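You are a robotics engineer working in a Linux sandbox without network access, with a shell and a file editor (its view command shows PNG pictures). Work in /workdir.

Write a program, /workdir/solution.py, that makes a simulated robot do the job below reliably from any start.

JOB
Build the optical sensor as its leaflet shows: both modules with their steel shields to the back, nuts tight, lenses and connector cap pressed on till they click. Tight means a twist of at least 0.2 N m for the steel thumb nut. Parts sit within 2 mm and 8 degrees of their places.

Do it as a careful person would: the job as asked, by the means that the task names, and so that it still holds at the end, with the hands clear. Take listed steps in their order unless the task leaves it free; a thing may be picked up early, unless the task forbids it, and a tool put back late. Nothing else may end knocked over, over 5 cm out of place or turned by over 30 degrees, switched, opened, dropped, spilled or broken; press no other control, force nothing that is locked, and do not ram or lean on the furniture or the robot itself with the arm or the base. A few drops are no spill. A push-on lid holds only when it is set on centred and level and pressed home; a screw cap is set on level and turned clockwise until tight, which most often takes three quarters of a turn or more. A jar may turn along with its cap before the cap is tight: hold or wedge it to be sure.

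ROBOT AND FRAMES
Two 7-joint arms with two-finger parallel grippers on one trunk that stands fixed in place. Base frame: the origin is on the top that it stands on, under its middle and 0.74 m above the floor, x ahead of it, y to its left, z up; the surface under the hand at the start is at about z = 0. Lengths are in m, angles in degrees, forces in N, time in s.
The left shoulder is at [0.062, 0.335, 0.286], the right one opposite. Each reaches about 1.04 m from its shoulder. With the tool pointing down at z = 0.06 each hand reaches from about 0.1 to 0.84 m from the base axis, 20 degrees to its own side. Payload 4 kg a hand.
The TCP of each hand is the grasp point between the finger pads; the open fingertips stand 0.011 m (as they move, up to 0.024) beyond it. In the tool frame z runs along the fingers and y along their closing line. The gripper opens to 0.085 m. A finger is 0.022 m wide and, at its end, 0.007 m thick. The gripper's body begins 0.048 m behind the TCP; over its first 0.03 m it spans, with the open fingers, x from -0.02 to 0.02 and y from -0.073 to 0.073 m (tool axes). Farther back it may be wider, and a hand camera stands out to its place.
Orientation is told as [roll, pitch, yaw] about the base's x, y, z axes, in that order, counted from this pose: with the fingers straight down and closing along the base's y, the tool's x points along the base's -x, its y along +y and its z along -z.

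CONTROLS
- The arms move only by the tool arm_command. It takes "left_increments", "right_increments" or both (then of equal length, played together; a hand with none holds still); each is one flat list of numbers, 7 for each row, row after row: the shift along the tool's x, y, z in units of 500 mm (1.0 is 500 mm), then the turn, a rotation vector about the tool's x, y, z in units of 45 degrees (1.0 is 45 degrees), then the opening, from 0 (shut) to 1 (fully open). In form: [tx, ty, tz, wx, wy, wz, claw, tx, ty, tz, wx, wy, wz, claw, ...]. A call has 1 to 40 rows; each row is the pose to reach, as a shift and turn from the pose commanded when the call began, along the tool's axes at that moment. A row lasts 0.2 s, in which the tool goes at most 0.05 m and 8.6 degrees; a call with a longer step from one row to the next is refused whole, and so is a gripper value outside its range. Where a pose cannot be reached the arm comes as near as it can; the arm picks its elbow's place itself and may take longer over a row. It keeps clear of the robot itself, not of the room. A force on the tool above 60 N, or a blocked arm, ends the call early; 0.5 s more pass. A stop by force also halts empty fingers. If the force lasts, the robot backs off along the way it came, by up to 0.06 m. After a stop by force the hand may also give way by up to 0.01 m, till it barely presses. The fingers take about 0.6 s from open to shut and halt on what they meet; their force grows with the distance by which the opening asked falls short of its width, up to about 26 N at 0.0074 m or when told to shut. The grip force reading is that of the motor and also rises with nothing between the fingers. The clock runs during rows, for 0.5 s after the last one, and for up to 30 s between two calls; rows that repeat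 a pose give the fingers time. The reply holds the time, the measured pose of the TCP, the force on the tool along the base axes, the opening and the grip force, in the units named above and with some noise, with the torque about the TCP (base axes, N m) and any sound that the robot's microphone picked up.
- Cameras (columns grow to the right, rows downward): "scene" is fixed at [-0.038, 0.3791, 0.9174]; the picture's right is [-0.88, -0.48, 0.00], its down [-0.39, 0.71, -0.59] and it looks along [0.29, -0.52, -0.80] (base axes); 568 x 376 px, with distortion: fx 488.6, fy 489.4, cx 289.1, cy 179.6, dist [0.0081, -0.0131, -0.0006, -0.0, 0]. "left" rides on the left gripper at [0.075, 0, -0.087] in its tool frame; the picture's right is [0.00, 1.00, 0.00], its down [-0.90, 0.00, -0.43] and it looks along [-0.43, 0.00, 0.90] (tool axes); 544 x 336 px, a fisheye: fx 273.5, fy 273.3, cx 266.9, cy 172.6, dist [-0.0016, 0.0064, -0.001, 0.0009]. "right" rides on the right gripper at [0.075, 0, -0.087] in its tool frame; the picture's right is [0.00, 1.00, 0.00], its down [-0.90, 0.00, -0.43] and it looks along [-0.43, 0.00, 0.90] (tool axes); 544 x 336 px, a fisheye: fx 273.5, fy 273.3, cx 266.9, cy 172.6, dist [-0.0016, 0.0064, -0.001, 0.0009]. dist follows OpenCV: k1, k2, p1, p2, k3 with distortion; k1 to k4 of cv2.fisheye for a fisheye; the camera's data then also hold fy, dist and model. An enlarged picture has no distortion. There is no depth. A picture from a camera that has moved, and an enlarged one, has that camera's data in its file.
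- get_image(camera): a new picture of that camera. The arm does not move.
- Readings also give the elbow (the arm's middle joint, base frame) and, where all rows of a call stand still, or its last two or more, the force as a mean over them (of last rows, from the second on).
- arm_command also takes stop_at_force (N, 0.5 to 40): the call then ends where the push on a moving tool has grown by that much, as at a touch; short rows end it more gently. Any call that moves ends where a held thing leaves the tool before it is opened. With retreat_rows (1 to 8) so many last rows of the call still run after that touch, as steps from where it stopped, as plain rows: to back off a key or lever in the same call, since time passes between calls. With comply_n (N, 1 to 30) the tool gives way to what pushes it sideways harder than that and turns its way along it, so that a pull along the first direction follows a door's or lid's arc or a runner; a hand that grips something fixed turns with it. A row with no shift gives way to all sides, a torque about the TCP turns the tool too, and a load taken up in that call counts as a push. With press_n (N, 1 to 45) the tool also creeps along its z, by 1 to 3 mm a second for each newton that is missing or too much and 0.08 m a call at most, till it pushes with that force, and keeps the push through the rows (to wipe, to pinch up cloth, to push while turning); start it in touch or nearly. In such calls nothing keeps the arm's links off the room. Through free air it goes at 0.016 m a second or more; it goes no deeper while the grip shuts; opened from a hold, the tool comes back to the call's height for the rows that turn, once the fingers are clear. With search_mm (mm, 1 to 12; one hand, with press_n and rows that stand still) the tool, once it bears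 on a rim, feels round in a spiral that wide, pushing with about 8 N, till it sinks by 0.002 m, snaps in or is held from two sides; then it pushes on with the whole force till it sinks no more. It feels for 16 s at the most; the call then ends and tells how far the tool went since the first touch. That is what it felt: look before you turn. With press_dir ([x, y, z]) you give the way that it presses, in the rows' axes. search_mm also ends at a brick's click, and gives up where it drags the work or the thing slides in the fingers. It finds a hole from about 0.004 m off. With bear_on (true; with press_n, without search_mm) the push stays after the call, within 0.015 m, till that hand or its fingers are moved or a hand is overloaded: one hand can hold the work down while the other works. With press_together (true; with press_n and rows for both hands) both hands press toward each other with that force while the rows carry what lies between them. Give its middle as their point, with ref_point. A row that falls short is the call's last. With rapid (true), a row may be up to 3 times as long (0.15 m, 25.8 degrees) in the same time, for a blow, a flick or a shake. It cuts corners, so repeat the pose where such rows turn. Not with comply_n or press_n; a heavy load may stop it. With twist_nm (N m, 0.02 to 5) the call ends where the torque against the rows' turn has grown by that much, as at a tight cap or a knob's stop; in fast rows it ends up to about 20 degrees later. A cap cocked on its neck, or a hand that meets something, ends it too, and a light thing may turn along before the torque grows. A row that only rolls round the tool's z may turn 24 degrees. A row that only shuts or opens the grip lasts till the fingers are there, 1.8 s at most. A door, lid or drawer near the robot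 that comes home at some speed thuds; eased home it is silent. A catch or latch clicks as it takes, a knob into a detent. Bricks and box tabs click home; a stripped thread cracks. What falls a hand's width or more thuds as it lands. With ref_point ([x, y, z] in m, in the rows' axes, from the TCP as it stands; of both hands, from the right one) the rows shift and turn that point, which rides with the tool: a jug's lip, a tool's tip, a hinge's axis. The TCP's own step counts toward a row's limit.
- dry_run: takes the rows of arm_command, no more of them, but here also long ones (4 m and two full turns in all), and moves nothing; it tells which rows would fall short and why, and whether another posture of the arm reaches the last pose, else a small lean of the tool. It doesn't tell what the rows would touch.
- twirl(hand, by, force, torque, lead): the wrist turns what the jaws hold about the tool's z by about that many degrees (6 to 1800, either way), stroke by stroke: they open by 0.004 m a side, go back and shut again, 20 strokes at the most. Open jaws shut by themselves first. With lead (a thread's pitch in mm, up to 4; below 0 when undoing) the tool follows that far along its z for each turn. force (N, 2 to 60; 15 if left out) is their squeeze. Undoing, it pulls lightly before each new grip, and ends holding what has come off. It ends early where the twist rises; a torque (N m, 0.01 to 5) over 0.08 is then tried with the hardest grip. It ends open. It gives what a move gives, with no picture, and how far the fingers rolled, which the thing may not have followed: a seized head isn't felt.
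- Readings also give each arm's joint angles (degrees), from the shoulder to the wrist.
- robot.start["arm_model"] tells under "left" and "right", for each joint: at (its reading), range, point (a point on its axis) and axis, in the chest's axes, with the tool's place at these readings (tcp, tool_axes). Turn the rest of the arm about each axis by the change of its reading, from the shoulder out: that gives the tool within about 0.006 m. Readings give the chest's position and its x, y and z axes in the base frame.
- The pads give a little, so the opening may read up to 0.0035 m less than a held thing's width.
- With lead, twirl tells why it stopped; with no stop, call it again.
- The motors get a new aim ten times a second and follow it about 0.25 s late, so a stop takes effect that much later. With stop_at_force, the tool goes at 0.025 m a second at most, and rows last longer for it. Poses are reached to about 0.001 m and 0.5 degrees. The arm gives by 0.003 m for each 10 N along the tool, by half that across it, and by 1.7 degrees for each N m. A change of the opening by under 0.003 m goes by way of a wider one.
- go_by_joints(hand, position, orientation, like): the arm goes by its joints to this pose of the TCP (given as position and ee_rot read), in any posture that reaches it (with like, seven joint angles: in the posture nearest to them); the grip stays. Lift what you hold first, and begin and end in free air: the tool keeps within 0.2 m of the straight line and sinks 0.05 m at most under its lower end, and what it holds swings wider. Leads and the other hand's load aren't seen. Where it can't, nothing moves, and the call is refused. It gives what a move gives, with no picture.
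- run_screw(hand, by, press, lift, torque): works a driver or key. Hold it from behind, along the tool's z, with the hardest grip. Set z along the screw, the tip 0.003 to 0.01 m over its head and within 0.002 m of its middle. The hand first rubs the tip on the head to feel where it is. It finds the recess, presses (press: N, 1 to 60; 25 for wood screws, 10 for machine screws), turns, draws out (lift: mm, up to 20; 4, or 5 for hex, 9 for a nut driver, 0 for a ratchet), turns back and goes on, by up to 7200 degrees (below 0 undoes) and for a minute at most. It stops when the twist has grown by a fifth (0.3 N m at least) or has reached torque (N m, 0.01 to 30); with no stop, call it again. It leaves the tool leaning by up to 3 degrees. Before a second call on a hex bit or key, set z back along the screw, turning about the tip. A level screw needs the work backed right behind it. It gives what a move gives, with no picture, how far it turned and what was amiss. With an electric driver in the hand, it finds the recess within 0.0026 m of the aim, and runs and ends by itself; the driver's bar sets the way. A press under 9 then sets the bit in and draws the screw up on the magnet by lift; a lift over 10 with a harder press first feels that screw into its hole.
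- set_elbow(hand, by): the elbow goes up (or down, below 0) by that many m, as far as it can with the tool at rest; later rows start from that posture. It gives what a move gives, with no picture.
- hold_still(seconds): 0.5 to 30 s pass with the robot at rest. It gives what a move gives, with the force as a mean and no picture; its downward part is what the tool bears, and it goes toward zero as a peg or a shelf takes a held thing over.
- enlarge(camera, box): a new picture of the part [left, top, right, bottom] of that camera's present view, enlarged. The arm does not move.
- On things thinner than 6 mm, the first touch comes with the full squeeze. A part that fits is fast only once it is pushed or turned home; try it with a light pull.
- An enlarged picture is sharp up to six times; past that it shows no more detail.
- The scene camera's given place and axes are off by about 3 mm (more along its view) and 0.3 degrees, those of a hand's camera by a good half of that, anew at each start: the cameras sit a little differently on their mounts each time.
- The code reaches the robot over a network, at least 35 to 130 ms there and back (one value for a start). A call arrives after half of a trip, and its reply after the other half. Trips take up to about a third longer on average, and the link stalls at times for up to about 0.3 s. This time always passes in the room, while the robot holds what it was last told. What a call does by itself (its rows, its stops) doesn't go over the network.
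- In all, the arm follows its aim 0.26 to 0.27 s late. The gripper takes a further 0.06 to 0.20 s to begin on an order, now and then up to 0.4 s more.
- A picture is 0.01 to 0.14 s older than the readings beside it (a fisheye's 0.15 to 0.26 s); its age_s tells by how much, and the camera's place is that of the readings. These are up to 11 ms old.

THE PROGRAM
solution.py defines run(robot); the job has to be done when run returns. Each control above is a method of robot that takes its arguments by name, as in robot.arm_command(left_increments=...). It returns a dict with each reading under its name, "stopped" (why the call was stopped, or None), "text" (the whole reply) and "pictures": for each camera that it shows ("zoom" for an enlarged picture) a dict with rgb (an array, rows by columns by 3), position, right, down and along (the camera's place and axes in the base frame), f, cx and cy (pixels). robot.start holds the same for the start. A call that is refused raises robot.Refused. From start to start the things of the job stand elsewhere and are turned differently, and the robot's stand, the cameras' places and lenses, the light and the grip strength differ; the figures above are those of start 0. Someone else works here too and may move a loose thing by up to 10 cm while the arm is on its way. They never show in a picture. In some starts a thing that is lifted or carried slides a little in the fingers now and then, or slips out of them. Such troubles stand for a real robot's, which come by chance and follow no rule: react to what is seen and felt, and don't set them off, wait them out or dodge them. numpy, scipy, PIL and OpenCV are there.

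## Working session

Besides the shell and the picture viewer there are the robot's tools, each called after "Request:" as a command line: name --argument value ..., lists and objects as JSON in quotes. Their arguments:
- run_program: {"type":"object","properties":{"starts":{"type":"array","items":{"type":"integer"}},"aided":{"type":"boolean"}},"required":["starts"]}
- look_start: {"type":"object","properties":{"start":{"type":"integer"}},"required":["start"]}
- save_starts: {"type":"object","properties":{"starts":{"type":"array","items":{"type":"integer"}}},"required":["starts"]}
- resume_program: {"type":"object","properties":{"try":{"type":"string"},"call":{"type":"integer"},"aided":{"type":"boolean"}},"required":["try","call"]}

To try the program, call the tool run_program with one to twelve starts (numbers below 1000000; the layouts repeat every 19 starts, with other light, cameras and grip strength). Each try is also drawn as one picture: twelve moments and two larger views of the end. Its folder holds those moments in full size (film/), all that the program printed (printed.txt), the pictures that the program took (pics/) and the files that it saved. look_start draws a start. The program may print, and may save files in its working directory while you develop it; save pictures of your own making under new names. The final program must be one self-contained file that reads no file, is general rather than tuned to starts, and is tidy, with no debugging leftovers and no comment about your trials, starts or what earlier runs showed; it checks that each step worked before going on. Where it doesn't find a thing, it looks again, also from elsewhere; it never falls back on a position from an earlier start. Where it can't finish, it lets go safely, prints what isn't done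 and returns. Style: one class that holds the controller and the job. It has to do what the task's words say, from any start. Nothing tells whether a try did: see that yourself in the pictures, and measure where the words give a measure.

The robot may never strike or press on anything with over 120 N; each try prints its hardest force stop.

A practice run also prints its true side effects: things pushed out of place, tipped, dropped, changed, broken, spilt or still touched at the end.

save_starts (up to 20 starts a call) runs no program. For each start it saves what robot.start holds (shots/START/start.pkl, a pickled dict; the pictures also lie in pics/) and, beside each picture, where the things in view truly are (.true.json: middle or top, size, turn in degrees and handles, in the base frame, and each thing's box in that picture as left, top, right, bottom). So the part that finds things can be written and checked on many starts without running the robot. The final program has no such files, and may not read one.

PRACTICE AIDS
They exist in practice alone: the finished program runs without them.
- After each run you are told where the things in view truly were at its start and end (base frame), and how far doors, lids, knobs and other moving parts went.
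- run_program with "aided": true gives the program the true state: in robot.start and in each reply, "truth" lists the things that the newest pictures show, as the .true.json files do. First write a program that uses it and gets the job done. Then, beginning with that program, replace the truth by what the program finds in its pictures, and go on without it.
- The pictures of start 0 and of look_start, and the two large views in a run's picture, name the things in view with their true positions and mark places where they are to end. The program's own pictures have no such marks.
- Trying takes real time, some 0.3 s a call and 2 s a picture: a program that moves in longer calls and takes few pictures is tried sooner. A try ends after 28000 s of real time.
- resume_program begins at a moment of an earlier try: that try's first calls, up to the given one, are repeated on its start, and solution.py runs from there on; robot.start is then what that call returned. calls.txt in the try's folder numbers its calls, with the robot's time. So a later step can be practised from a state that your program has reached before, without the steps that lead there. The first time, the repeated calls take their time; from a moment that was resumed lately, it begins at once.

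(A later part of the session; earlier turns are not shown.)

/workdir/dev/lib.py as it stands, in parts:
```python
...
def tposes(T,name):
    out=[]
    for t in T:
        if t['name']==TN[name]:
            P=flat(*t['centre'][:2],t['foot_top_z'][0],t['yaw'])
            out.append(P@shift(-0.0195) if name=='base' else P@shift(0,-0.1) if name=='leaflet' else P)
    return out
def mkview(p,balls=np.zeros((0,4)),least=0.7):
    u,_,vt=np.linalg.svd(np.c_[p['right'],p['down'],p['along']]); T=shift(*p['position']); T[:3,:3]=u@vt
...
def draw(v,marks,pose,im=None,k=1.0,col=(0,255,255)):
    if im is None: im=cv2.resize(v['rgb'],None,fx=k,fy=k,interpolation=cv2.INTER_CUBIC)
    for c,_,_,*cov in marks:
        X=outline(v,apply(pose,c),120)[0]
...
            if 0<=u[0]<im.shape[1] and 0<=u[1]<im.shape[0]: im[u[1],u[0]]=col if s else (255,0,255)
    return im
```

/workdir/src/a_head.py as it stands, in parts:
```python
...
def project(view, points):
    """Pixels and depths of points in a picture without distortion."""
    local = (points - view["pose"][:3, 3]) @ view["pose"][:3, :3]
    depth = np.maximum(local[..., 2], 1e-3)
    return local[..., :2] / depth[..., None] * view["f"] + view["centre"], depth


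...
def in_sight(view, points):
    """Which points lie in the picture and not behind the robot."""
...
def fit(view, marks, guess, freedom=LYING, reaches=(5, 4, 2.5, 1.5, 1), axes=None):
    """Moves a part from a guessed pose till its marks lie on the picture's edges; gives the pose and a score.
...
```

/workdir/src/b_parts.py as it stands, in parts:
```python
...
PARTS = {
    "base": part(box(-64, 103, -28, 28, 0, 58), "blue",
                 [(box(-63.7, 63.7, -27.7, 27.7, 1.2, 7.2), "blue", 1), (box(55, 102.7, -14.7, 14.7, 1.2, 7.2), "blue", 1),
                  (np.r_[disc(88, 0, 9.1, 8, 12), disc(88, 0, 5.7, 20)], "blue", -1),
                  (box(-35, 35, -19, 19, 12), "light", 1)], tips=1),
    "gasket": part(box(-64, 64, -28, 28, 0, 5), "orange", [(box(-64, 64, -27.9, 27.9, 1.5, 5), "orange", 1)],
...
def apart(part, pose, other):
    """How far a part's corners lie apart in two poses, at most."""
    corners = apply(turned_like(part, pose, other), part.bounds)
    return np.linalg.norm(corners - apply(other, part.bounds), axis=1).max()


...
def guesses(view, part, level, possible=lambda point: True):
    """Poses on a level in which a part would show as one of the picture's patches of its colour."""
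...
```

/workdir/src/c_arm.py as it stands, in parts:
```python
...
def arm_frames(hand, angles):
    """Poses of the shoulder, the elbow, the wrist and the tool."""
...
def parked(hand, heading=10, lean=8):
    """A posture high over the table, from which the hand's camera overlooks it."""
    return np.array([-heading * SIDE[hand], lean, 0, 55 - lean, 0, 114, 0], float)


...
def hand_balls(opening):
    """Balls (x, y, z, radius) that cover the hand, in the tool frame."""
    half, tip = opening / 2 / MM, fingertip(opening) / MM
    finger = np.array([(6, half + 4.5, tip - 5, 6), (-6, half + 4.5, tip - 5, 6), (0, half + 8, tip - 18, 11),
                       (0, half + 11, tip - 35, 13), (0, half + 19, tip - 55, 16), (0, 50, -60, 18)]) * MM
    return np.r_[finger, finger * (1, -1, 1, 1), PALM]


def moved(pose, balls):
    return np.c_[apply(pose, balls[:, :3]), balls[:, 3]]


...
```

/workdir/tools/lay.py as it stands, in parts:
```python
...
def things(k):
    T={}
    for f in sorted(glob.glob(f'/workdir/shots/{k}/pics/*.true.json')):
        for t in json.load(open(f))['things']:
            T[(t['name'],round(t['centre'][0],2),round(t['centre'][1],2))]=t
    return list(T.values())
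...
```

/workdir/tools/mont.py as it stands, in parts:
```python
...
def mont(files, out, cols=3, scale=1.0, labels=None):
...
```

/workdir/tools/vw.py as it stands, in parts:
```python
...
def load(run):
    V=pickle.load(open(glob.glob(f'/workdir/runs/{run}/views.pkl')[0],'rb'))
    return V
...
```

```bash
cd /workdir && cat dev/log.py; cat tools/mk.sh; cat tools/ed.py; cat tools/an.py; cat tools/vs.py; cat tools/vw.py; cat dev/lib.py; cat dev/t5.py; cat dev/fake.py; ls runs; ls runs/020* | head -40
```

```text
import pickle, os, time, traceback
np.set_printoptions(precision=1, suppress=True, linewidth=200)
TN={'base':'sensor base','gasket':'orange gasket','board':'circuit board','red module':'red emitter module','yellow module':'yellow receiver module','baffle':'light baffle','hood':'sensor hood','first nut':'steel thumb nut','second nut':'steel thumb nut','red lens':'red lens barrel','yellow lens':'yellow lens barrel','cap':'connector cap'}
FITS=[]
_fit=fit
def fit(view, marks, guess, *a, **k):
    pose,score=_fit(view,marks,guess,*a,**k); FITS.append((view.get('n'),marks,pose,score,guess)); del FITS[:-400]; return pose,score
def d6(a,b):
    s=between(a,b); return np.r_[s[:3]*1000,np.degrees(s[3:])]
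class Logged(SensorBuilder):
    def __init__(s,robot):
        s.f=open('log.txt','w'); s.views=[]; s.truth=[]; s.nc=0; s.depth=0; super().__init__(robot)
    def say(s,*a): print(f"{s.reading['t']:5.0f} #{s.nc}",*a,file=s.f,flush=True)
    def call(s,control,**k):
        s.nc+=1
        try: r=super().call(control,**k)
        except Exception as e: s.say('REFUSED',control,e); raise
        if control=='enlarge': s.pic=r['pictures']['zoom']; s.truth=r.get('truth') or []
        h=s.hand
        if control in('arm_command','twirl','go_by_joints'):
            ex={a:b for a,b in k.items() if a in('stop_at_force','torque','twist_nm','by')}
            s.say('   .',control[:3],h[0],ex or '',np.array(r[h+'_position'])*1000,'F',r[h+'_contact_force'],'w%.1f'%(r[h+'_gripper_width']*1000),'g%.0f'%r[h+'_finger_force'],r.get('heard') or '',(r['stopped'] or '')[:110],*( [r.get('fingers rolled'),r['text'][-260:] if r.get('fingers rolled',0)<800 else ''] if control=='twirl' else []))
        return r
    def look(s,*a,**k):
        v=super().look(*a,**k); v['n']=len(s.views)
        s.views.append(dict(jpg=cv2.imencode('.jpg',s.pic['rgb'],[1,95])[1],t=s.reading['t'],truth=s.truth,tool=s.tool(),grip=s.grip,held=s.held,fits=[],tag='',**{q:v[q] for q in('pose','f','centre','balls','least','slack')})); return v
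    def tr(s,name,pose):
        out=[]
        for t in s.truth:
            if t['name']==TN[name]:
                P=flat(*t['centre'][:2],t['foot_top_z'][0],t['yaw'])@shift(-0.0195*(name=='base')); P=turned_like(PARTS[name],P,pose); out.append((apart(PARTS[name],P,pose),f"T{d6(P,pose)[[0,1,2,5]]} tilt {t.get('tilt')}"))
        return min(out)[1] if out else ''
    def keep(s,tag,n=1,best=False):
        v=s.views[-1]; F=[f for f in FITS if f[0]==len(s.views)-1]; F=[max(F,key=lambda f:f[3])] if best and F else F[-n:]
        v['tag']=tag; v['fits']=[f[1:] for f in F]; return F
    def spot(s,name,*a,**k):
        try: return super().spot(name,*a,**k)
        finally:
            for F in s.keep('spot '+name,best=True): s.say(f'spot {name} v{F[0]} s={F[3]:.2f} moved',d6(F[4],F[2])[[0,1,5]],s.tr(name,F[2]))
    def measure_grip(s,*a,**k):
        r=super().measure_grip(*a,**k); F=s.keep('grip '+s.held,best=True)[0]; T=np.linalg.inv(s.tool())
        D=T@F[2]@np.linalg.inv(T@F[4]); s.say(f'grip {s.held} v{F[0]} s={F[3]:.2f}',(T@F[2]-T@F[4])[:3,3]*1000,d6(np.eye(4),D)[3:],s.tr(s.held,F[2])); return r
    def measure_seat(s,name):
        r=super().measure_seat(name); F=s.keep('seat '+name)[0]; s.say(f'seat {name} v{F[0]} s={F[3]:.2f} moved',d6(s.seat(name),r)[[0,1,5]],s.tr('base',F[2])); return r
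    def inspect(s,name,*a):
        try: return super().inspect(name,*a)
        finally:
            A,B=s.keep('inspect '+name,2); s.say(f'inspect {name} v{A[0]} s={A[3]:.2f}/{B[3]:.2f} base',d6(A[4],A[2])[[0,1,5]],'own',d6(B[4],B[2])[[0,1,5]],s.tr('base',A[2]),s.tr(name,B[4]))
    def calibrate(s):
        super().calibrate(); s.say('calib',s.hand,np.round(d6(np.eye(4),s.mounts[s.hand]),2).tolist(),s.tr('base',s.places['base']))
    def survey(s,w):
        n=len(s.views); s.say('survey',w if len(w)<5 else 'all')
        try: super().survey(w)
        finally: s.say('surveyed',f'v{n}..{len(s.views)-1}','lost',s.lost,[(t['name'],t['centre'],t['tilt']) for t in {q['name']+str(q['centre'][0])[:4]:q for v in s.views[n:] for q in v['truth']}.values() if t['tilt']>8])
    def pick(s,name,hand,hold,width):
        s.say('PICK',name,hand,'tilt %.0f'%np.degrees(np.arccos(min(1,-hold[2,2]))),'w',width,'from',s.places[name][:3,3]*1000); return super().pick(name,hand,hold,width)
    def put_down(s,spot): s.say('PUT',s.held,spot[:3,3]*1000); return super().put_down(spot)
    def lower(s,name,target,*a):
        r=super().lower(name,target,*a); s.say(f'lowered {name}: off',d6(target,s.tool())); return r
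    def attempt(s,step,*a):
        def f(*a):
            try: step(*a)
            except Exception as e: s.say('SETBACK',repr(e)); pickle.dump({k:getattr(s,k) for k in ('hand','aim','opening','mounts','room','leaflet','rest','places','lost','built','held','grip')}|{'reading':{k:v for k,v in s.reading.items() if k!='pictures'}},open(f'state{s.nc}.pkl','wb')); raise
        return super().attempt(f,*a)
def run(robot):
    b=Logged(robot); t0=time.process_time()
    try: b.build()
    finally: pickle.dump(b.views,open('views.pkl','wb')); b.say('cpu',time.process_time()-t0)
cd /workdir; cat src/a_head.py src/b_parts.py src/c_arm.py src/d_job.py > out/final.py
if [ "$1" = final ]; then cp out/final.py solution.py; else cat out/final.py dev/log.py $1 > solution.py; fi
python3 -m pyflakes out/final.py 2>/dev/null; python3 -c "import ast;ast.parse(open('/workdir/solution.py').read())"; date
def sub(p,old,new,count=1):
    p='/workdir/'+p; s=open(p).read(); assert s.count(old)==count,(s.count(old),old); open(p,'w').write(s.replace(old,new))
def between(p,a,b,new):
    p='/workdir/'+p; s=open(p).read(); assert s.count(a)==1,(a,s.count(a)); i=s.index(a); j=s.index(b,i+len(a)); open(p,'w').write(s[:i]+new+s[j:])
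import sys,glob,re
import numpy as np
def arr(s): return [np.array([float(x) for x in m.split()]) for m in re.findall(r'\[([-\d\. ]+)\]',s)]
skip=sys.argv[2].split(',') if len(sys.argv)>2 else []
for d in sorted(glob.glob(f'/workdir/runs/{sys.argv[1]}*'),key=lambda d:(d.split('_')[0],int(d.split('start')[1].split('_')[0]))):
    print('==',d.split('/')[-1]); 
    for l in open(d+'/log.txt'):
        l=l.rstrip(); w=l.split(); k=w[2]; show=False
        if k=='.':
            show='left the tool' in l or 'blocked' in l or 'thud' in l or 'crack' in l or 'pop' in l
            l=re.sub(r'F \[.*?\] ','',l).replace('; the commanded pose is now the measured one','')
        sc=re.search(r's=([\d.]+)',l); sc=float(sc.group(1)) if sc else 1
        if k in('SETBACK','REFUSED','NOTE'): show=True; l=l.replace('RuntimeError','')
        if k=='spot': show=sc<0.66 
        if k=='inspect': show=sc<0.6 or float(re.search(r'/([\d.]+)',l).group(1))<0.7
        if k=='grip': a=arr(l); show=sc<0.7 or abs(a[0][0])>1.3 or abs(a[0][2])>1.8 or abs(a[1]).max()>2.5
        if k=='lowered': a=arr(l)[0]; show=a[2]<(-7.5 if 'nut' in l else -1.7)
        if k=='surveyed': show='[(' in l
        if show and k not in skip: print(re.sub(r' +',' ',l)[:170])
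exec(open('/workdir/tools/vw.py').read().split("if __name__")[0])
# usage: vs.py RUN "start:view,start:view" cols scale [crop]
ims=[];lab=[];C={}
for it in sys.argv[2].split(','):
    s,i=it.split(':'); V=C.setdefault(s,None) or load(f'{sys.argv[1]}_start{s}'); C[s]=V; v=full(V[int(i)]); im=v['rgb'].copy()
    for (m,p,sc,g),c in zip(v['fits'],((0,255,255),(255,255,255))): draw(v,m,p,im,col=c)
    ims.append(im); lab.append(f"{it} {v['tag']} "+' '.join('%.2f'%f[2] for f in v['fits']))
mont(ims,'/workdir/out/a.png',int(sys.argv[3]),float(sys.argv[4]),lab)
exec(open('/workdir/dev/lib.py').read())
def load(run):
    V=pickle.load(open(glob.glob(f'/workdir/runs/{run}/views.pkl')[0],'rb'))
    return V
def full(v):
    v.setdefault('slack',0.0008)
    v['rgb']=cv2.imdecode(v['jpg'],1); v['maps']=colour_maps(v['rgb']); return v
if __name__=='__main__':
    V=load(sys.argv[1]); sel=sys.argv[2]
    idx=eval(sel) if sel[0] in '[r' else [i for i,v in enumerate(V) if any(w in v['tag'] for w in sel.split(','))]
    ims=[]
    for i in idx:
        v=full(V[i]); im=v['rgb'].copy()
        for (m,p,s,g),c in zip(v['fits'],((0,255,255),(255,255,255))): draw(v,m,p,im,col=c)
        ims.append(im)
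    mont(ims,'/workdir/out/a.png',int(sys.argv[3]),float(sys.argv[4]),[f"{i} {V[i]['tag']} "+' '.join('%.2f'%f[2] for f in V[i]['fits']) for i in idx])
import pickle,sys,time,json,glob,os
sys.path.insert(0,'/workdir/tools'); from mont import mont; from lay import things
for f in ('a_head','b_parts','c_arm','d_job'): exec(open(f'/workdir/src/{f}.py').read())
np.set_printoptions(precision=2,suppress=True,linewidth=200)
TN={'base':'sensor base','gasket':'orange gasket','board':'circuit board','red module':'red emitter module','yellow module':'yellow receiver module','baffle':'light baffle','hood':'sensor hood','first nut':'steel thumb nut','second nut':'steel thumb nut','red lens':'red lens barrel','yellow lens':'yellow lens barrel','cap':'connector cap','leaflet':'sensor leaflet'}
def tposes(T,name):
    out=[]
    for t in T:
        if t['name']==TN[name]:
            P=flat(*t['centre'][:2],t['foot_top_z'][0],t['yaw'])
            out.append(P@shift(-0.0195) if name=='base' else P@shift(0,-0.1) if name=='leaflet' else P)
    return out
def mkview(p,balls=np.zeros((0,4)),least=0.7):
    u,_,vt=np.linalg.svd(np.c_[p['right'],p['down'],p['along']]); T=shift(*p['position']); T[:3,:3]=u@vt
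    return dict(pose=T,f=p['f'],centre=np.array([p['cx'],p['cy']]),maps=colour_maps(p['rgb']),rgb=p['rgb'],balls=balls,least=least,slack=0.0015)
def draw(v,marks,pose,im=None,k=1.0,col=(0,255,255)):
    if im is None: im=cv2.resize(v['rgb'],None,fx=k,fy=k,interpolation=cv2.INTER_CUBIC)
    for c,_,_,*cov in marks:
        X=outline(v,apply(pose,c),120)[0]
        for u,s in zip(np.round((project(v,X)[0]+.5)*k-.5).astype(int),in_sight(v,X)&~covered(apply(np.linalg.inv(pose),v['pose'][:3,3]),apply(np.linalg.inv(pose),X),cov)):
            if 0<=u[0]<im.shape[1] and 0<=u[1]<im.shape[0]: im[u[1],u[0]]=col if s else (255,0,255)
    return im
exec(open('/workdir/dev/lib.py').read())
class R: pass
for d in sorted(glob.glob('/workdir/runs/018_*')):
    k=int(d.split('start')[1]); T=things(k%19); L=pickle.load(open(d+'/s1.pkl','rb'))
    r=R(); r.start=pickle.load(open(f'/workdir/shots/{k}/start.pkl','rb')); b=SensorBuilder(r); t0=time.time()
    V={t:[mkview(l['pic'],moved(arm_frames(l['hand'],parked(l['hand']))[3],hand_balls(0)[:-1]),0.6) for l in L if l['tag']==t] for t in ('wide','tile','wall')}
    b.look=lambda *a:V['wall'][0]; b.find_room(V['wide']+V['tile']); known={}
    b.recognise(V['wide']+V['tile'],LARGE_PARTS,known); b.recognise(V['tile'],[n for n in PARTS if n not in LARGE_PARTS],known)
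    Lf=np.linalg.inv(b.leaflet[0][0])@np.linalg.inv(FACE); e=np.linalg.inv(tposes(T,'leaflet')[0])@Lf
    print(k,'%.0fs'%(time.time()-t0),'wall %.2f'%wall_foot(V['wall'][0]),'leaf',e[:2,3]*1000,round(yaw_of(e),1),[(int(min(apart(PARTS[n],known[n],q) for q in tposes(T,n))*1000) if n in known else n) for n in PARTS])
exec(open('/workdir/dev/lib.py').read())
WALL={0:-.75,1:-.7,10:-.6,14:-.6,15:-.45,17:-.65,2:-.74,5:-.75,6:-.45,9:-.55,16:-.45}
class Fake:
    class Refused(Exception): pass
    def __init__(s,k):
        s.start=pickle.load(open(f'/workdir/shots/{k}/start.pkl','rb')); s.r=dict(s.start); s.t=0; s.n=0
    def put(s,h,a):
        T=arm_frames(h,a)[3]; s.r={**s.r,h+'_position':T[:3,3],h+'_joint angles':a*JOINT_SIGNS[h],h+'_ee_rot':Rotation.from_matrix((T@DOWN)[:3,:3]).as_euler('xyz',True),'stopped':None,'heard':'snap'}; return s.r
    def go_by_joints(s,hand,like,**k):
        s.t+=0.7+np.abs(np.subtract(like,s.r[hand+'_joint angles'])).max()/20; s.n+=1; return s.put(hand,np.array(like)*JOINT_SIGNS[hand])
    def arm_command(s,**k):
        h='left' if 'left_increments' in k else 'right'; rows=np.reshape(k[h+'_increments'],(-1,7)); r=rows[-1]; s.t+=0.6+0.2*len(rows)
        a0=np.array(s.r[h+'_joint angles'])*JOINT_SIGNS[h]
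        a=arm_angles(h,arm_frames(h,a0)[3]@twist(np.r_[r[:3]*.5,np.radians(r[3:6]*45)]))
        if a is None: print('   unreachable row',a0); a=a0
        s.put(h,a); s.r[h+'_gripper_width']=max(r[6]*0.085,s.w); return s.r
    def hold_still(s,seconds): s.t+=seconds; return s.r
    def twirl(s,**k): s.t+=180; return {**s.r,'stopped':'twist'}
class B(SensorBuilder):
    def survey(s,wanted):
        T=things(s.k); 
        for n in PARTS: s.note(n,tposes(T,n)[n=='second nut'])
        P=tposes(T,'leaflet')[0]; s.leaflet=[solid(P@FACE,LEAFLET.bounds,0.012)]
        w=WALL.get(s.k,min(-0.45,min(p[1,3] for p in s.places.values())-0.15))
        s.room+=[solid(P,box(-2000,2000,190,500,0,2000)),solid(shift(y=w),box(-2000,2000,-500,0,0,2000),0.02)]
    def spot(s,n,m=0): return 0
    def look_at(s,*a): pass
    def measure_grip(s): pass
    def inspect(s,n): s.built.append(n)
    def is_home(s,n,t): return True
    def pick(s,n,h,hold,w):
        s.robot.w=w; tilt=np.degrees(np.arccos(min(1,-hold[2,2]))); s.log.append(h[0].upper()+(f'~{tilt:.0f}' if tilt>1 else '')); super().pick(n,h,hold,w)
    def release(s): super().release(); s.robot.w=0
    def ferry(s,n,way): s.log.append(f'[{n}'); super().ferry(n,way); s.log.append(f'{way[3][0,3]:.2f},{way[3][1,3]:.2f}]')
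    def route(s,a,b):
        r=super().route(a,b); s.via+=len(r)-1; return r
fit_mount=lambda v,m,p:(shift(),p,1)
for k in map(int,sys.argv[1:]) if sys.argv[1:] else range(19):
    r=Fake(k); r.w=0; b=B(r); b.k=k; b.log=[]; b.via=0; t0=time.time(); _p=print
    print=lambda *a:None if 'is built' in str(a) else _p('  ',*a)
    b.build(); print=_p; print(k,'cpu %.0f sim %.0f swings %d via %d'%(time.time()-t0,r.t,r.n,b.via),' '.join(b.log),flush=True)
002_start7
003_start7
004_start7
005_start17
006_start9
007_start9
008_start9
009_start16
009_start5
009_start9
010_start11
011_start11
012_start11
013_start11
014_start2
015_start13
016_start13
017_start1
017_start15
017_start17
017_start6
018_start0
018_start1
018_start10
018_start14
018_start15
018_start17
018_start2
018_start5
018_start6
018_start9
019_start0
019_start4
020_start0
020_start1
020_start10
020_start11
020_start2
020_start3
020_start4
020_start5
020_start6
020_start7
020_start8
020_start9
runs/020_start0:
calls.txt
film
film.png
log.txt
pics
printed.txt
solution.py
views.pkl

runs/020_start1:
calls.txt
film
film.png
log.txt
pics
printed.txt
solution.py
views.pkl

runs/020_start10:
calls.txt
film
film.png
log.txt
pics
printed.txt
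solution.py
views.pkl

runs/020_start11:
calls.txt
film
film.png
log.txt
pics
printed.txt
solution.py
views.pkl
```

```bash
cd /workdir && python3 tools/an.py 020 | cut -c1-200 | head -150; cat dev/c10.py
```

```text
== 020_start0
 151 #90 spot base v34 s=0.65 moved [0.4 0.2 0.2] T[ 0.7 -0.8 -0. 0.3] tilt 0
 234 #153 lowered red module: off [-0.4 -0.3 -2. -0.1 0. -0.2]
 236 #154 SETBACK ("the red module doesn't go in")
 278 #185 grip red module v55 s=0.94 [-0.2 -0.8 -0.1] [ 0. 2.6 -0.1] T[ 0.2 -1. 0.2 0.5] tilt 0
 303 #202 spot yellow module v58 s=0.62 moved [-0.1 3.6 0.3] T[ 0.6 2.2 0. -0.3] tilt 0
 308 #206 SETBACK ('the yellow module has left the fingers')
 309 #207 . go_ r [146. 63.1 97.1] w0.0 g21 stopped (right hand): the held thing left the tool
 309 #207 SETBACK ('the arm was stopped: stopped (right hand): the held thing left the tool; the commanded pose is now the measured one')
 347 #244 grip yellow module v79 s=0.70 [-2.4 -0.7 0.6] [ 0. -5.8 0. ] T[ 0.6 4.2 -0.7 0.1] tilt 1
 390 #271 grip yellow module v85 s=0.96 [ 0.4 0.1 -0.3] [-0. 3. 0.2] T[-0.9 -0.1 -0.1 -0.2] tilt 0
 1068 #468 lowered red lens: off [ 0.6 -1.4 -2. 0.6 0. -0.1]
 1076 #477 grip red lens v129 s=0.90 [ 0.5 0. -0.1] [ 0. 3.6 -0. ] T[-0.9 -0.3 0.7 0. ] tilt 5
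 1189 #555 spot base v143 s=0.54 moved [-0.3 0.7 0.5] T[-0.2 -0.7 0. 0.7] tilt 0
 1189 #555 SETBACK ("the base isn't where it was")
 1199 #559 grip cap v144 s=0.88 [ 2. 0.8 -1.5] [-0. 1.5 0. ] T[ 1.4 -0.6 1.2 -0. ] tilt 0
 1271 #652 spot base v202 s=0.58 moved [0.3 0.8 0.1] T[ 0. -0.8 0. 0.3] tilt 0
 1271 #652 SETBACK ("the base isn't where it was")
 1281 #656 grip cap v203 s=0.75 [ 0.9 0.7 -2.3] [-0. 1.6 0. ] T[ 0.6 0.1 1.4 -0. ] tilt 7
 1345 #726 spot base v243 s=0.56 moved [-0.4 -0.4 -0. ] T[-0.1 -1.3 0. 0.2] tilt 0
 1345 #726 SETBACK ("the base isn't where it was")
 1356 #730 grip cap v244 s=0.80 [ 1.6 0.5 -2.4] [-0. 2.1 0. ] T[-0.1 0.1 2. 0. ] tilt 0
== 020_start1
 72 #35 spot base v20 s=0.62 moved [-0.1 -0.1 0.1] T[ 0.3 0.8 0. -0.5] tilt 0
 72 #35 SETBACK ("the base isn't where it was")
 131 #67 spot base v40 s=0.58 moved [-0.1 0.2 0.1] T[ 0.2 0.9 0. -0.5] tilt 0
 131 #67 SETBACK ("the base isn't where it was")
 189 #99 spot base v60 s=0.62 moved [ 0.2 -0.2 0. ] T[ 0.5 0.7 0. -0.6] tilt 0
 199 #105 grip base v61 s=0.69 [-1.3 0.4 -0.2] [ 0. -0.1 0.1] T[ 1. 0.5 0.3 -0.3] tilt 0
 386 #231 grip red module v90 s=0.95 [ 0.4 -0.6 0.1] [-0. 2.6 0.2] T[-0.2 0.5 -0.8 0.1] tilt 0
 471 #291 lowered baffle: off [ 1.2 0.7 -4. 0.3 -0.4 -0. ]
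 517 #328 grip hood v111 s=0.98 [ 1.5 -0.8 -0.5] [0.1 0.1 0.1] T[-0. 0.5 0.7 -0.5] tilt 0
 1139 #517 spot base v150 s=0.58 moved [ 0.4 -0. -0.1] T[-0.4 -0.4 0. -0.2] tilt 0
 1139 #517 SETBACK ("the base isn't where it was")
 1207 #566 spot base v173 s=0.56 moved [-0.2 -1.4 0.2] T[-0.5 -0.4 0. -0.2] tilt 0
 1207 #566 SETBACK ("the base isn't where it was")
 1221 #570 grip cap v174 s=0.91 [ 0.9 0.4 -1.9] [-0. 0.7 0. ] T[ 0.7 -0.6 1.8 -0. ] tilt 3
 1278 #615 spot base v196 s=0.53 moved [-0.1 -1.5 0.3] T[-0.4 -0.6 0. -0. ] tilt 0
 1278 #615 SETBACK ("the base isn't where it was")
== 020_start2
 158 #92 spot base v34 s=0.60 moved [ 0. 0. -0.3] T[-0.1 0.1 -0. 0.1] tilt 0
 158 #92 SETBACK ("the base isn't where it was")
 164 #96 grip board v35 s=0.96 [-1.8 -0.7 0.4] [ 0. -0.4 0.1] T[-1.5 0.5 0. -0.1] tilt 0
 214 #139 spot base v57 s=0.60 moved [ 0.5 -0.3 0.1] T[-0.2 -0.2 -0. 0.1] tilt 0
 214 #139 SETBACK ("the base isn't where it was")
 287 #186 spot base v80 s=0.60 moved [ 0. -0.2 0.1] T[-0.1 0. -0. 0.1] tilt 0
 287 #186 SETBACK ("the base isn't where it was")
== 020_start3
 162 #90 spot base v34 s=0.57 moved [ 0.1 -0. 0.2] T[ 0.9 -0.3 -0. 0.3] tilt 0
 162 #90 SETBACK ("the base isn't where it was")
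 231 #137 spot base v57 s=0.62 moved [ 0.3 0. -0.1] T[ 0.5 -0.2 -0. -0.4] tilt 0
 231 #137 SETBACK ("the base isn't where it was")
 302 #184 spot base v80 s=0.62 moved [ 0.8 -0.2 0.6] T[ 1. -0.4 -0. 0.4] tilt 0
 387 #239 grip red module v92 s=0.88 [1.9 0.4 0.6] [-0. 2.9 0.1] T[ 0.6 -0.8 -1.3 0.2] tilt 0
 428 #267 grip yellow module v98 s=0.85 [-0.6 0.1 -0.5] [ 0. 2.7 -0. ] T[ 1.3 -0.3 0.4 0.4] tilt 1
 452 #284 lowered yellow module: off [-0.2 -0.4 -2. -0.2 -0. 0. ]
 472 #298 SETBACK ("the yellow module doesn't go in")
 511 #329 grip yellow module v111 s=0.89 [-0.3 -0.2 -0.5] [ 0.1 2.6 -0.3] T[1.2 0.5 0.5 0.3] tilt 1
 937 #465 grip second nut v140 s=0.32 [ 0.7 -1.5 -0.2] [0. 0.5 0. ] T[ 0.5 -3.6 69.8 -0. ] tilt 0
 938 #466 . arm r {'stop_at_force': 5} [ 266.3 -300. 97.2] w0.0 g18 stopped in row 1 (right hand): the held thing left the tool
 938 #466 SETBACK ('the second nut has left the fingers')
 972 #514 SETBACK ('no hand can get at the second nut')
 972 #514 SETBACK ('no hand can get at the second nut')
== 020_start4
 221 #151 grip yellow module v48 s=0.95 [ 0.4 -0.9 0.4] [-0. 2.7 0.1] T[-1.4 1.3 -0.6 0.2] tilt 1
 333 #230 grip hood v67 s=0.96 [-1.4 -0.6 1.1] [0. 0. 0.1] T[ 1.1 -0.3 -1.3 -0. ] tilt 0
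 368 #254 spot base v71 s=0.52 moved [ 0.8 -0.1 -0.2] T[-0. 0. -0. -0.6] tilt 0
 368 #254 SETBACK ("the base isn't where it was")
 937 #410 inspect yellow lens v115 s=0.79/0.47 base [-0.4 -0.3 -0. ] own [ -0.1 -0.1 -17.2] T[ 0.2 -1.2 -0. 0.6] tilt 0 T[ 1. -0.6 -0.7 0. ] tilt 0
 956 #425 spot base v118 s=0.57 moved [ 0.8 0.1 -0. ] T[ 1. -1. -0. 0.6] tilt 0
 956 #425 SETBACK ("the base isn't where it was")
 1012 #472 spot base v141 s=0.57 moved [-0.5 1.5 0.3] T[ 1. -1. -0. 0.6] tilt 0
 1012 #472 SETBACK ("the base isn't where it was")
 1068 #519 spot base v164 s=0.57 moved [-0.1 2. 0.2] T[ 1.1 -0.8 -0. 0.6] tilt 0
 1068 #519 SETBACK ("the base isn't where it was")
== 020_start5
 337 #208 grip hood v58 s=0.97 [-2.2 -0.8 2.1] [ 0. -0.2 -0.1] T[ 1.9 -0.6 -2.9 -0. ] tilt 0
 896 #348 grip red lens v89 s=0.80 [-0.2 0.9 -1.8] [-0. -9.2 -0. ] T[0. 1.3 1.6 0. ] tilt 0
 906 #353 lowered red lens: off [ 0.1 0.6 -3. 0.1 -0. -0.1]
 915 #362 grip red lens v92 s=0.92 [-0.3 -0.1 1.3] [-0. 5.6 -0. ] T[-0.4 1.3 1.8 -0. ] tilt 7
 924 #370 inspect red lens v93 s=0.73/0.47 base [-0.1 0.3 0. ] own [-0. -0.1 -4.9] T[-0.7 -0.1 0. -0.3] tilt 0 T[-1.2 1. -0.7 0. ] tilt 0
 948 #390 grip yellow lens v98 s=0.79 [-0.9 0.6 -1.6] [-0. -9.1 -0. ] T[0.4 0.9 1.1 0. ] tilt 0
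 957 #395 lowered yellow lens: off [ 0.2 -0.2 -2.7 0. -0.1 0.3]
 966 #404 grip yellow lens v101 s=0.88 [-0.1 0. 1. ] [-0. 5.7 -0. ] T[-1.2 0.4 2.4 -0. ] tilt 6
 976 #412 inspect yellow lens v102 s=0.71/0.28 base [-0.1 0.3 0.1] own [-1.4 -0.5 -8.9] T[-1. -0.1 0. 0. ] tilt 0 T[-1.5 1. -0.7 0. ] tilt 0
 976 #412 SETBACK ("the yellow lens doesn't show in its place")
 976 #412 SETBACK KeyError('yellow lens')
== 020_start6
 51 #32 spot base v19 s=0.52 moved [ 4.3 0. -0.2] T[ 0.2 -2.3 -0. 0.3] tilt 0
 51 #32 SETBACK ("the base isn't where it was")
 91 #59 spot base v38 s=0.50 moved [-0.8 -0.7 0.1] T[ 0.2 -2.5 -0. 0.4] tilt 0
 91 #59 SETBACK ("the base isn't where it was")
 124 #86 spot base v57 s=0.52 moved [ 4.3 -0.5 -0.2] T[ 0.1 -2.4 -0. 0.2] tilt 0
 124 #86 SETBACK ("the base isn't where it was")
== 020_start7
 203 #112 spot base v38 s=0.58 moved [-0.2 0. 0.1] T[-0.8 -0. -0. -0.2] tilt 0
 203 #112 SETBACK ("the base isn't where it was")
 208 #116 grip board v39 s=0.94 [ 1.6 -0. 0.5] [ 0. -0.3 -0.2] T[-0.2 -0. -0.8 0.1] tilt 0
 271 #159 spot base v61 s=0.60 moved [-2.6 1.3 0.3] T[-0.8 -0.1 -0. -0.2] tilt 0
 271 #159 SETBACK ("the base isn't where it was")
 338 #206 spot base v84 s=0.53 moved [-2.9 1.6 0. ] T[-1.1 0.3 -0. -0.5] tilt 0
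 338 #206 SETBACK ("the base isn't where it was")
== 020_start8
 142 #90 spot base v34 s=0.60 moved [-0.1 -0.1 0.2] T[ 0.6 -0.2 0. 0.4] tilt 0
 142 #90 SETBACK ("the base isn't where it was")
 205 #137 spot base v57 s=0.63 moved [1. 2.2 0.5] T[ 0.8 -0.2 -0. 0.5] tilt 0
 243 #170 grip red module v65 s=0.94 [-0.1 -0. 0.4] [ 0. 2.7 -0.2] T[ 2.5 -0.2 -0.7 -0.3] tilt 0
 280 #198 grip yellow module v71 s=0.92 [ 0.2 -0.2 -0.1] [ 0. 3. -0.1] T[ 1.4 -0.2 -0.9 0.2] tilt 0
 882 #370 grip red lens v108 s=0.82 [ 0.1 0.1 -1.6] [-0. -8.8 0. ] T[-1. -0.1 2.2 0. ] tilt 2
 895 #380 inspect red lens v109 s=0.88/0.66 base [-0.7 -0.4 -0.2] own [-0.2 0.1 14.9] T[ 0.4 -0.1 0. 0.1] tilt 0 T[-0.1 -1. -0.7 -0. ] tilt 0
 959 #425 grip yellow lens v118 s=0.81 [-1.1 0.4 -0.9] [-0. -9.2 -0. ] T[-2.5 -0.4 1.1 -0. ] tilt 0
 968 #430 lowered yellow lens: off [ 0.6 0.5 -1.8 -0.3 0.1 -0. ]
 987 #447 inspect yellow lens v122 s=0.82/0.60 base [-0.3 0.4 0.1] own [ 0.1 0. 10.2] T[-1.4 0.1 0. 0.1] tilt 0 T[-1.9 0.1 -0.7 -0. ] tilt 0
 1031 #476 inspect cap v128 s=0.73/0.59 base [ 0.1 0.2 -0.5] own [ 0.4 -0. -4.7] T[-0.6 0.4 -0. 0. ] tilt 0 T[-0.4 -0.1 -0.9 -0. ] tilt 0
== 020_start9
 118 #89 . go_ l [ 176. -153.8 91.4] w0.4 g25 stopped (left hand): the held thing left the tool
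 118 #89 SETBACK ('the gasket has left the fingers')
 126 #112 SETBACK ('no hand can get at the gasket')
 126 #112 SETBACK ('no hand can get at the gasket')
== 020_start10
 280 #173 grip yellow module v50 s=1.00 [0. 0.3 0.4] [-0. 3.1 -0. ] T[ 0.8 -0.1 -0.1 0. ] tilt 0
 318 #200 grip yellow module v56 s=0.96 [1.5 0.6 0.2] [ 0. 2.4 -0.2] T[-0.1 0.3 -0.2 -0. ] tilt 0
 350 #219 spot baffle v59 s=0.62 moved [ 0.1 -0.1 0.1] T[-1.4 -0.4 -0. 0.6] tilt 0
 356 #225 grip baffle v60 s=0.96 [-0.4 0.6 -0.1] [ 0. -3. -0.1] T[-1.9 -0.4 -0.1 0. ] tilt 0
 476 #299 spot first nut v75 s=0.31 moved [ 1. -0.8 4.7] T[51.3 62. 0. 0. ] tilt 0
 476 #299 SETBACK ("the first nut isn't where it was")
 1024 #469 grip red lens v138 s=0.96 [ 0.9 -0.3 -0.3] [-0. 7.6 0. ] T[ 0.4 -0.3 2. -0. ] tilt 10
 1033 #474 lowered red lens: off [-0.3 0.6 -2.5 -0.1 0.3 -0. ]
 1041 #483 grip red lens v141 s=0.95 [ 0.5 0.1 -0.1] [-0. 2.6 0. ] T[ 1.6 -0.2 0.8 -0. ] tilt 4
 1050 #488 lowered red lens: off [ 1. 1. -2.6 0.2 -0.4 -0.1]
 1052 #489 SETBACK ("the red lens doesn't go in")
 1166 #573 spot base v158 s=0.52 moved [ 0.3 -0.6 -0.2] T[-0.5 0.5 -0. -0. ] tilt 0
 1166 #573 SETBACK ("the base isn't where it was")
 1244 #647 spot base v199 s=0.54 moved [-1.6 0.1 0. ] T[-0.6 0.7 0. -0.1] tilt 0
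 1244 #647 SETBACK ("the base isn't where it was")
 1254 #651 grip cap v200 s=0.82 [-0.6 0.2 -2.4] [-0. 0.6 0. ] T[ 0.9 0. 2.2 -0. ] tilt 2
 1321 #721 spot base v240 s=0.53 moved [-0.8 0.4 0. ] T[-0.3 0.8 0. -0.1] tilt 0
 1321 #721 SETBACK ("the base isn't where it was")
 1331 #725 grip cap v241 s=0.86 [ 0.2 -0.2 -2.4] [ 0. 0.9 -0. ] T[ 0.4 -0.1 1.5 -0. ] tilt 1
== 020_start11
 139 #90 spot base v34 s=0.62 moved [ 0. 0. -0.1] T[-0.3 0.3 -0. -0.3] tilt 0
 139 #90 SETBACK ("the base isn't where it was")
 209 #137 spot base v57 s=0.63 moved [ 1.7 -4.1 0.3] T[-0.2 0.3 -0. -0.2] tilt 0
 296 #198 grip yellow module v71 s=0.86 [-1.6 -0.1 -0. ] [-0. 2.4 0.2] T[-1.5 -0.3 -0.9 -0.1] tilt 1
 871 #357 grip red lens v104 s=0.85 [-0.8 -0.1 -1.8] [ 0. -9.2 0. ] T[-2.4 0.6 2.5 0. ] tilt 2
 914 #384 grip yellow lens v108 s=0.96 [-1.9 -1.2 3.2] [ 0. -0.1 -0. ] T[ 1.3 -0.8 -3.7 0. ] tilt 1
 934 #395 spot base v110 s=0.47 moved [-0. 0.6 0.2] T[-0.2 0.4 0. 0.1] tilt 0
 934 #395 SETBACK ("the base isn't where it was")
 992 #474 spot base v165 s=0.48 moved [0.9 0.7 0.1] T[-0.5 0.3 -0. -0. ] tilt 0
 992 #474 SETBACK ("the base isn't where it was")
exec(open('/workdir/tools/vw.py').read().split("if __name__")[0])
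N=list(PARTS); S={}; W={}; O={}
rng=np.random.default_rng(0)
for s in range(12):
    V=load(f'020_start{s}'); built=['base']
    for i,v in enumerate(V):
        if v['tag']=='spot base':
            full(v); v.update(least=.3,slack=.0015); m=stack_marks(built); p,sc=fit(v,m,v['fits'][0][1]); S.setdefault(len(built),[]).append(round(sc,2))
            W.setdefault(len(built),[]).append(round(fit(v,m,p@shift(rng.choice([-1,1])*.025))[1],2))
        if v['tag'].startswith('inspect'):
            n=v['tag'][8:]; full(v); v.update(least=.3,slack=.0015); 
            if n not in built: built.append(n)
            p,sc=fit(v,stack_marks(built),v['fits'][0][1]); q,s2=fit(v,PARTS[n].marks,p@PARTS[n].seat,reaches=(2.5,1.5,1))
            O.setdefault(n,[]).append(f"{sc:.2f}/{s2:.2f}/{np.linalg.norm((q-p@PARTS[n].seat)[:2,3])*1000:.1f}")
for k in sorted(S): print(k,N[k],np.sort(S[k])[:5],'wrong',np.sort(W[k])[::-1][:5])
for k in O: print(k,*O[k])
```

```bash
cd /workdir && time python3 dev/t5.py
```

```text
0 7s wall -0.75 leaf [4.36 0.11] 0.0 [3, 1, 5, 2, 2, 1, 4, 2, 3, 3, 3, 4]
1 8s wall -0.70 leaf [2.85 0.78] -0.5 [1, 0, 1, 1, 1, 0, 1, 2, 1, 2, 2, 4]
10 10s wall -0.60 leaf [3.39 3.  ] 0.2 [1, 1, 'board', 1, 1, 1, 2, 2, 1, 1, 3, 1]
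14 10s wall -0.60 leaf [3.12 8.06] 0.2 [2, 3, 3, 1, 9, 2, 7, 1, 2, 6, 1, 1]
15 8s wall -0.45 leaf [1.23 2.75] 0.6 [1, 2, 1, 0, 3, 3, 4, 2, 2, 2, 2, 2]
17 10s wall -0.65 leaf [1.57 3.74] -0.3 [4, 4, 4, 4, 4, 4, 4, 1, 1, 4, 4, 5]
2 7s wall -0.74 leaf [-0.71  1.19] -0.7 [3, 5, 2, 1, 2, 5, 1, 2, 4, 5, 5, 4]
5 6s wall -0.75 leaf [-0.81  3.4 ] -0.4 [1, 5, 5, 4, 4, 5, 'hood', 1, 2, 6, 6, 6]
6 8s wall -0.45 leaf [-3.54 -2.39] 0.3 [5, 4, 4, 4, 5, 3, 3, 2, 3, 1, 5, 4]
9 9s wall -0.55 leaf [ 1.43 -1.9 ] -0.1 [4, 2, 1, 4, 5, 1, 1, 1, 2, 2, 4, 1]
real	1m24.371s
user	1m24.334s
sys	0m1.530s
```

View /workdir/runs/020_start8/film.png

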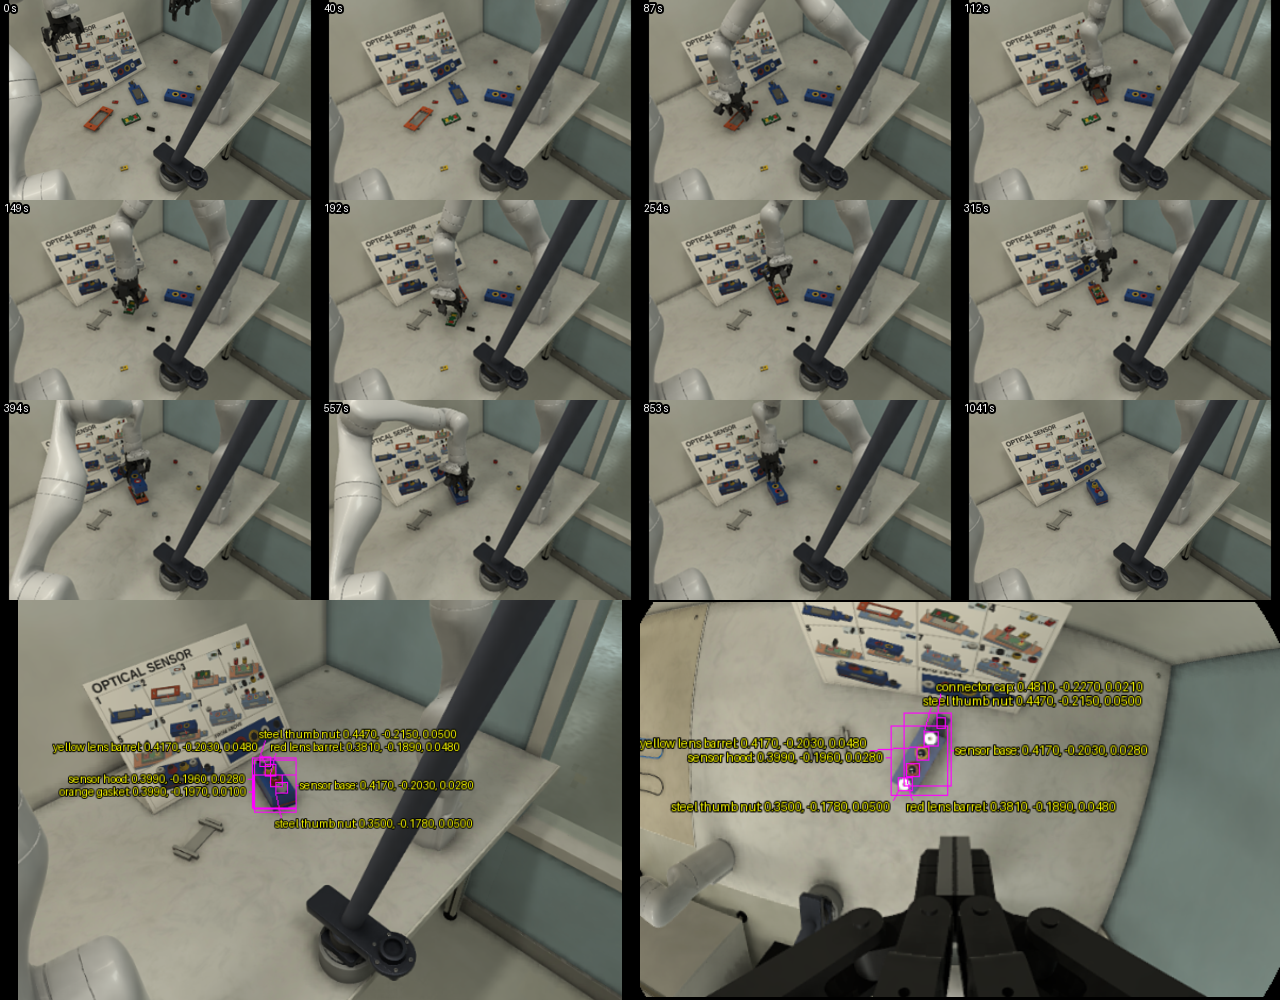

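```bash
cd /workdir && cat > dev/t6.py <<'E'
exec(open('/workdir/dev/lib.py').read())
class R: pass
ims=[];lab=[]
for k,name in ((10,'board'),(5,'hood'),(14,'yellow module'),(14,'hood'),(14,'red lens')):
    d=f'/workdir/runs/018_start{k}'; T=things(k%19); L=pickle.load(open(d+'/s1.pkl','rb'))
    V=[mkview(l['pic'],moved(arm_frames(l['hand'],parked(l['hand']))[3],hand_balls(0)[:-1]),0.6) for l in L if l['tag'] in('wide','tile')]
    P=tposes(T,name)[0]; print(k,name,P[:3,3])
    for i,v in enumerate(V):
        if not in_sight(v,P[None,:3,3])[0]: continue
        G=[g for g in guesses(v,PARTS[name],0) if np.linalg.norm((g-P)[:3,3])<0.04]
        F=[fit(v,PARTS[name].marks,g) for g in G]
        t=fit(v,PARTS[name].marks,P)
        print('  view',i,'true-start %.2f %.1f'%(t[1],apart(PARTS[name],t[0],P)*1000),[('%.0f>%.0f %.2f'%(apart(PARTS[name],g,P)*1000,apart(PARTS[name],p,P)*1000,s)) for g,(p,s) in zip(G,F)])
        c=project(v,P[:3,3])[0].astype(int); im=draw(v,PARTS[name].marks,t[0]); r=110
        ims.append(im[max(c[1]-r,0):c[1]+r,max(c[0]-r,0):c[0]+r]); lab.append(f'{k} {name} v{i}')
mont(ims,'/workdir/out/a.png',5,1.1,lab)
E
python3 dev/t6.py
```

```text
10 board [0.26 0.47 0.  ]
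  view 1 true-start 0.95 0.7 []
  view 3 true-start 0.93 0.7 ['13>9 0.23', '71>72 0.11', '94>92 0.24', '70>72 0.08']
  view 6 true-start 0.90 0.8 ['13>7 0.29', '71>75 0.09', '94>92 0.23', '70>71 0.08']
5 hood [ 0.2  -0.35  0.  ]
  view 4 true-start 0.46 6.5 []
  view 7 true-start 0.89 6.0 ['26>29 0.14', '119>107 0.08', '164>164 0.13', '124>125 0.06']
14 yellow module [0.15 0.38 0.  ]
  view 15 true-start 0.27 3.5 ['30>30 0.30', '9>9 0.83', '28>37 0.28', '39>39 0.48']
14 hood [ 0.28 -0.39  0.  ]
  view 8 true-start 0.89 6.6 ['7>7 0.97', '105>105 0.00', '146>145 0.26', '102>108 0.09']
  view 9 true-start 0.82 6.1 ['7>7 0.93', '105>103 0.05', '146>146 0.28', '101>102 0.05']
  view 11 true-start 1.00 7.3 ['5>7 1.00', '103>104 0.04', '142>142 0.20', '103>104 0.04']
  view 14 true-start 0.89 6.6 ['7>7 0.96', '105>93 0.09', '146>146 0.33', '101>86 0.09']
14 red lens [ 0.31 -0.13  0.  ]
  view 0 true-start 0.79 1.9 ['3>2 0.82']
  view 1 true-start 0.77 2.0 ['2>2 0.79']
  view 4 true-start 0.98 2.5 ['3>3 0.99']
  view 7 true-start 0.97 2.4 ['3>2 0.97']
  view 8 true-start 0.82 5.6 ['7>6 0.83']
  view 9 true-start 0.75 4.7 ['7>6 0.80']
  view 10 true-start 0.14 0.2 ['5>7 1.00']
  view 13 true-start 0.14 0.4 ['7>7 0.96']
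```

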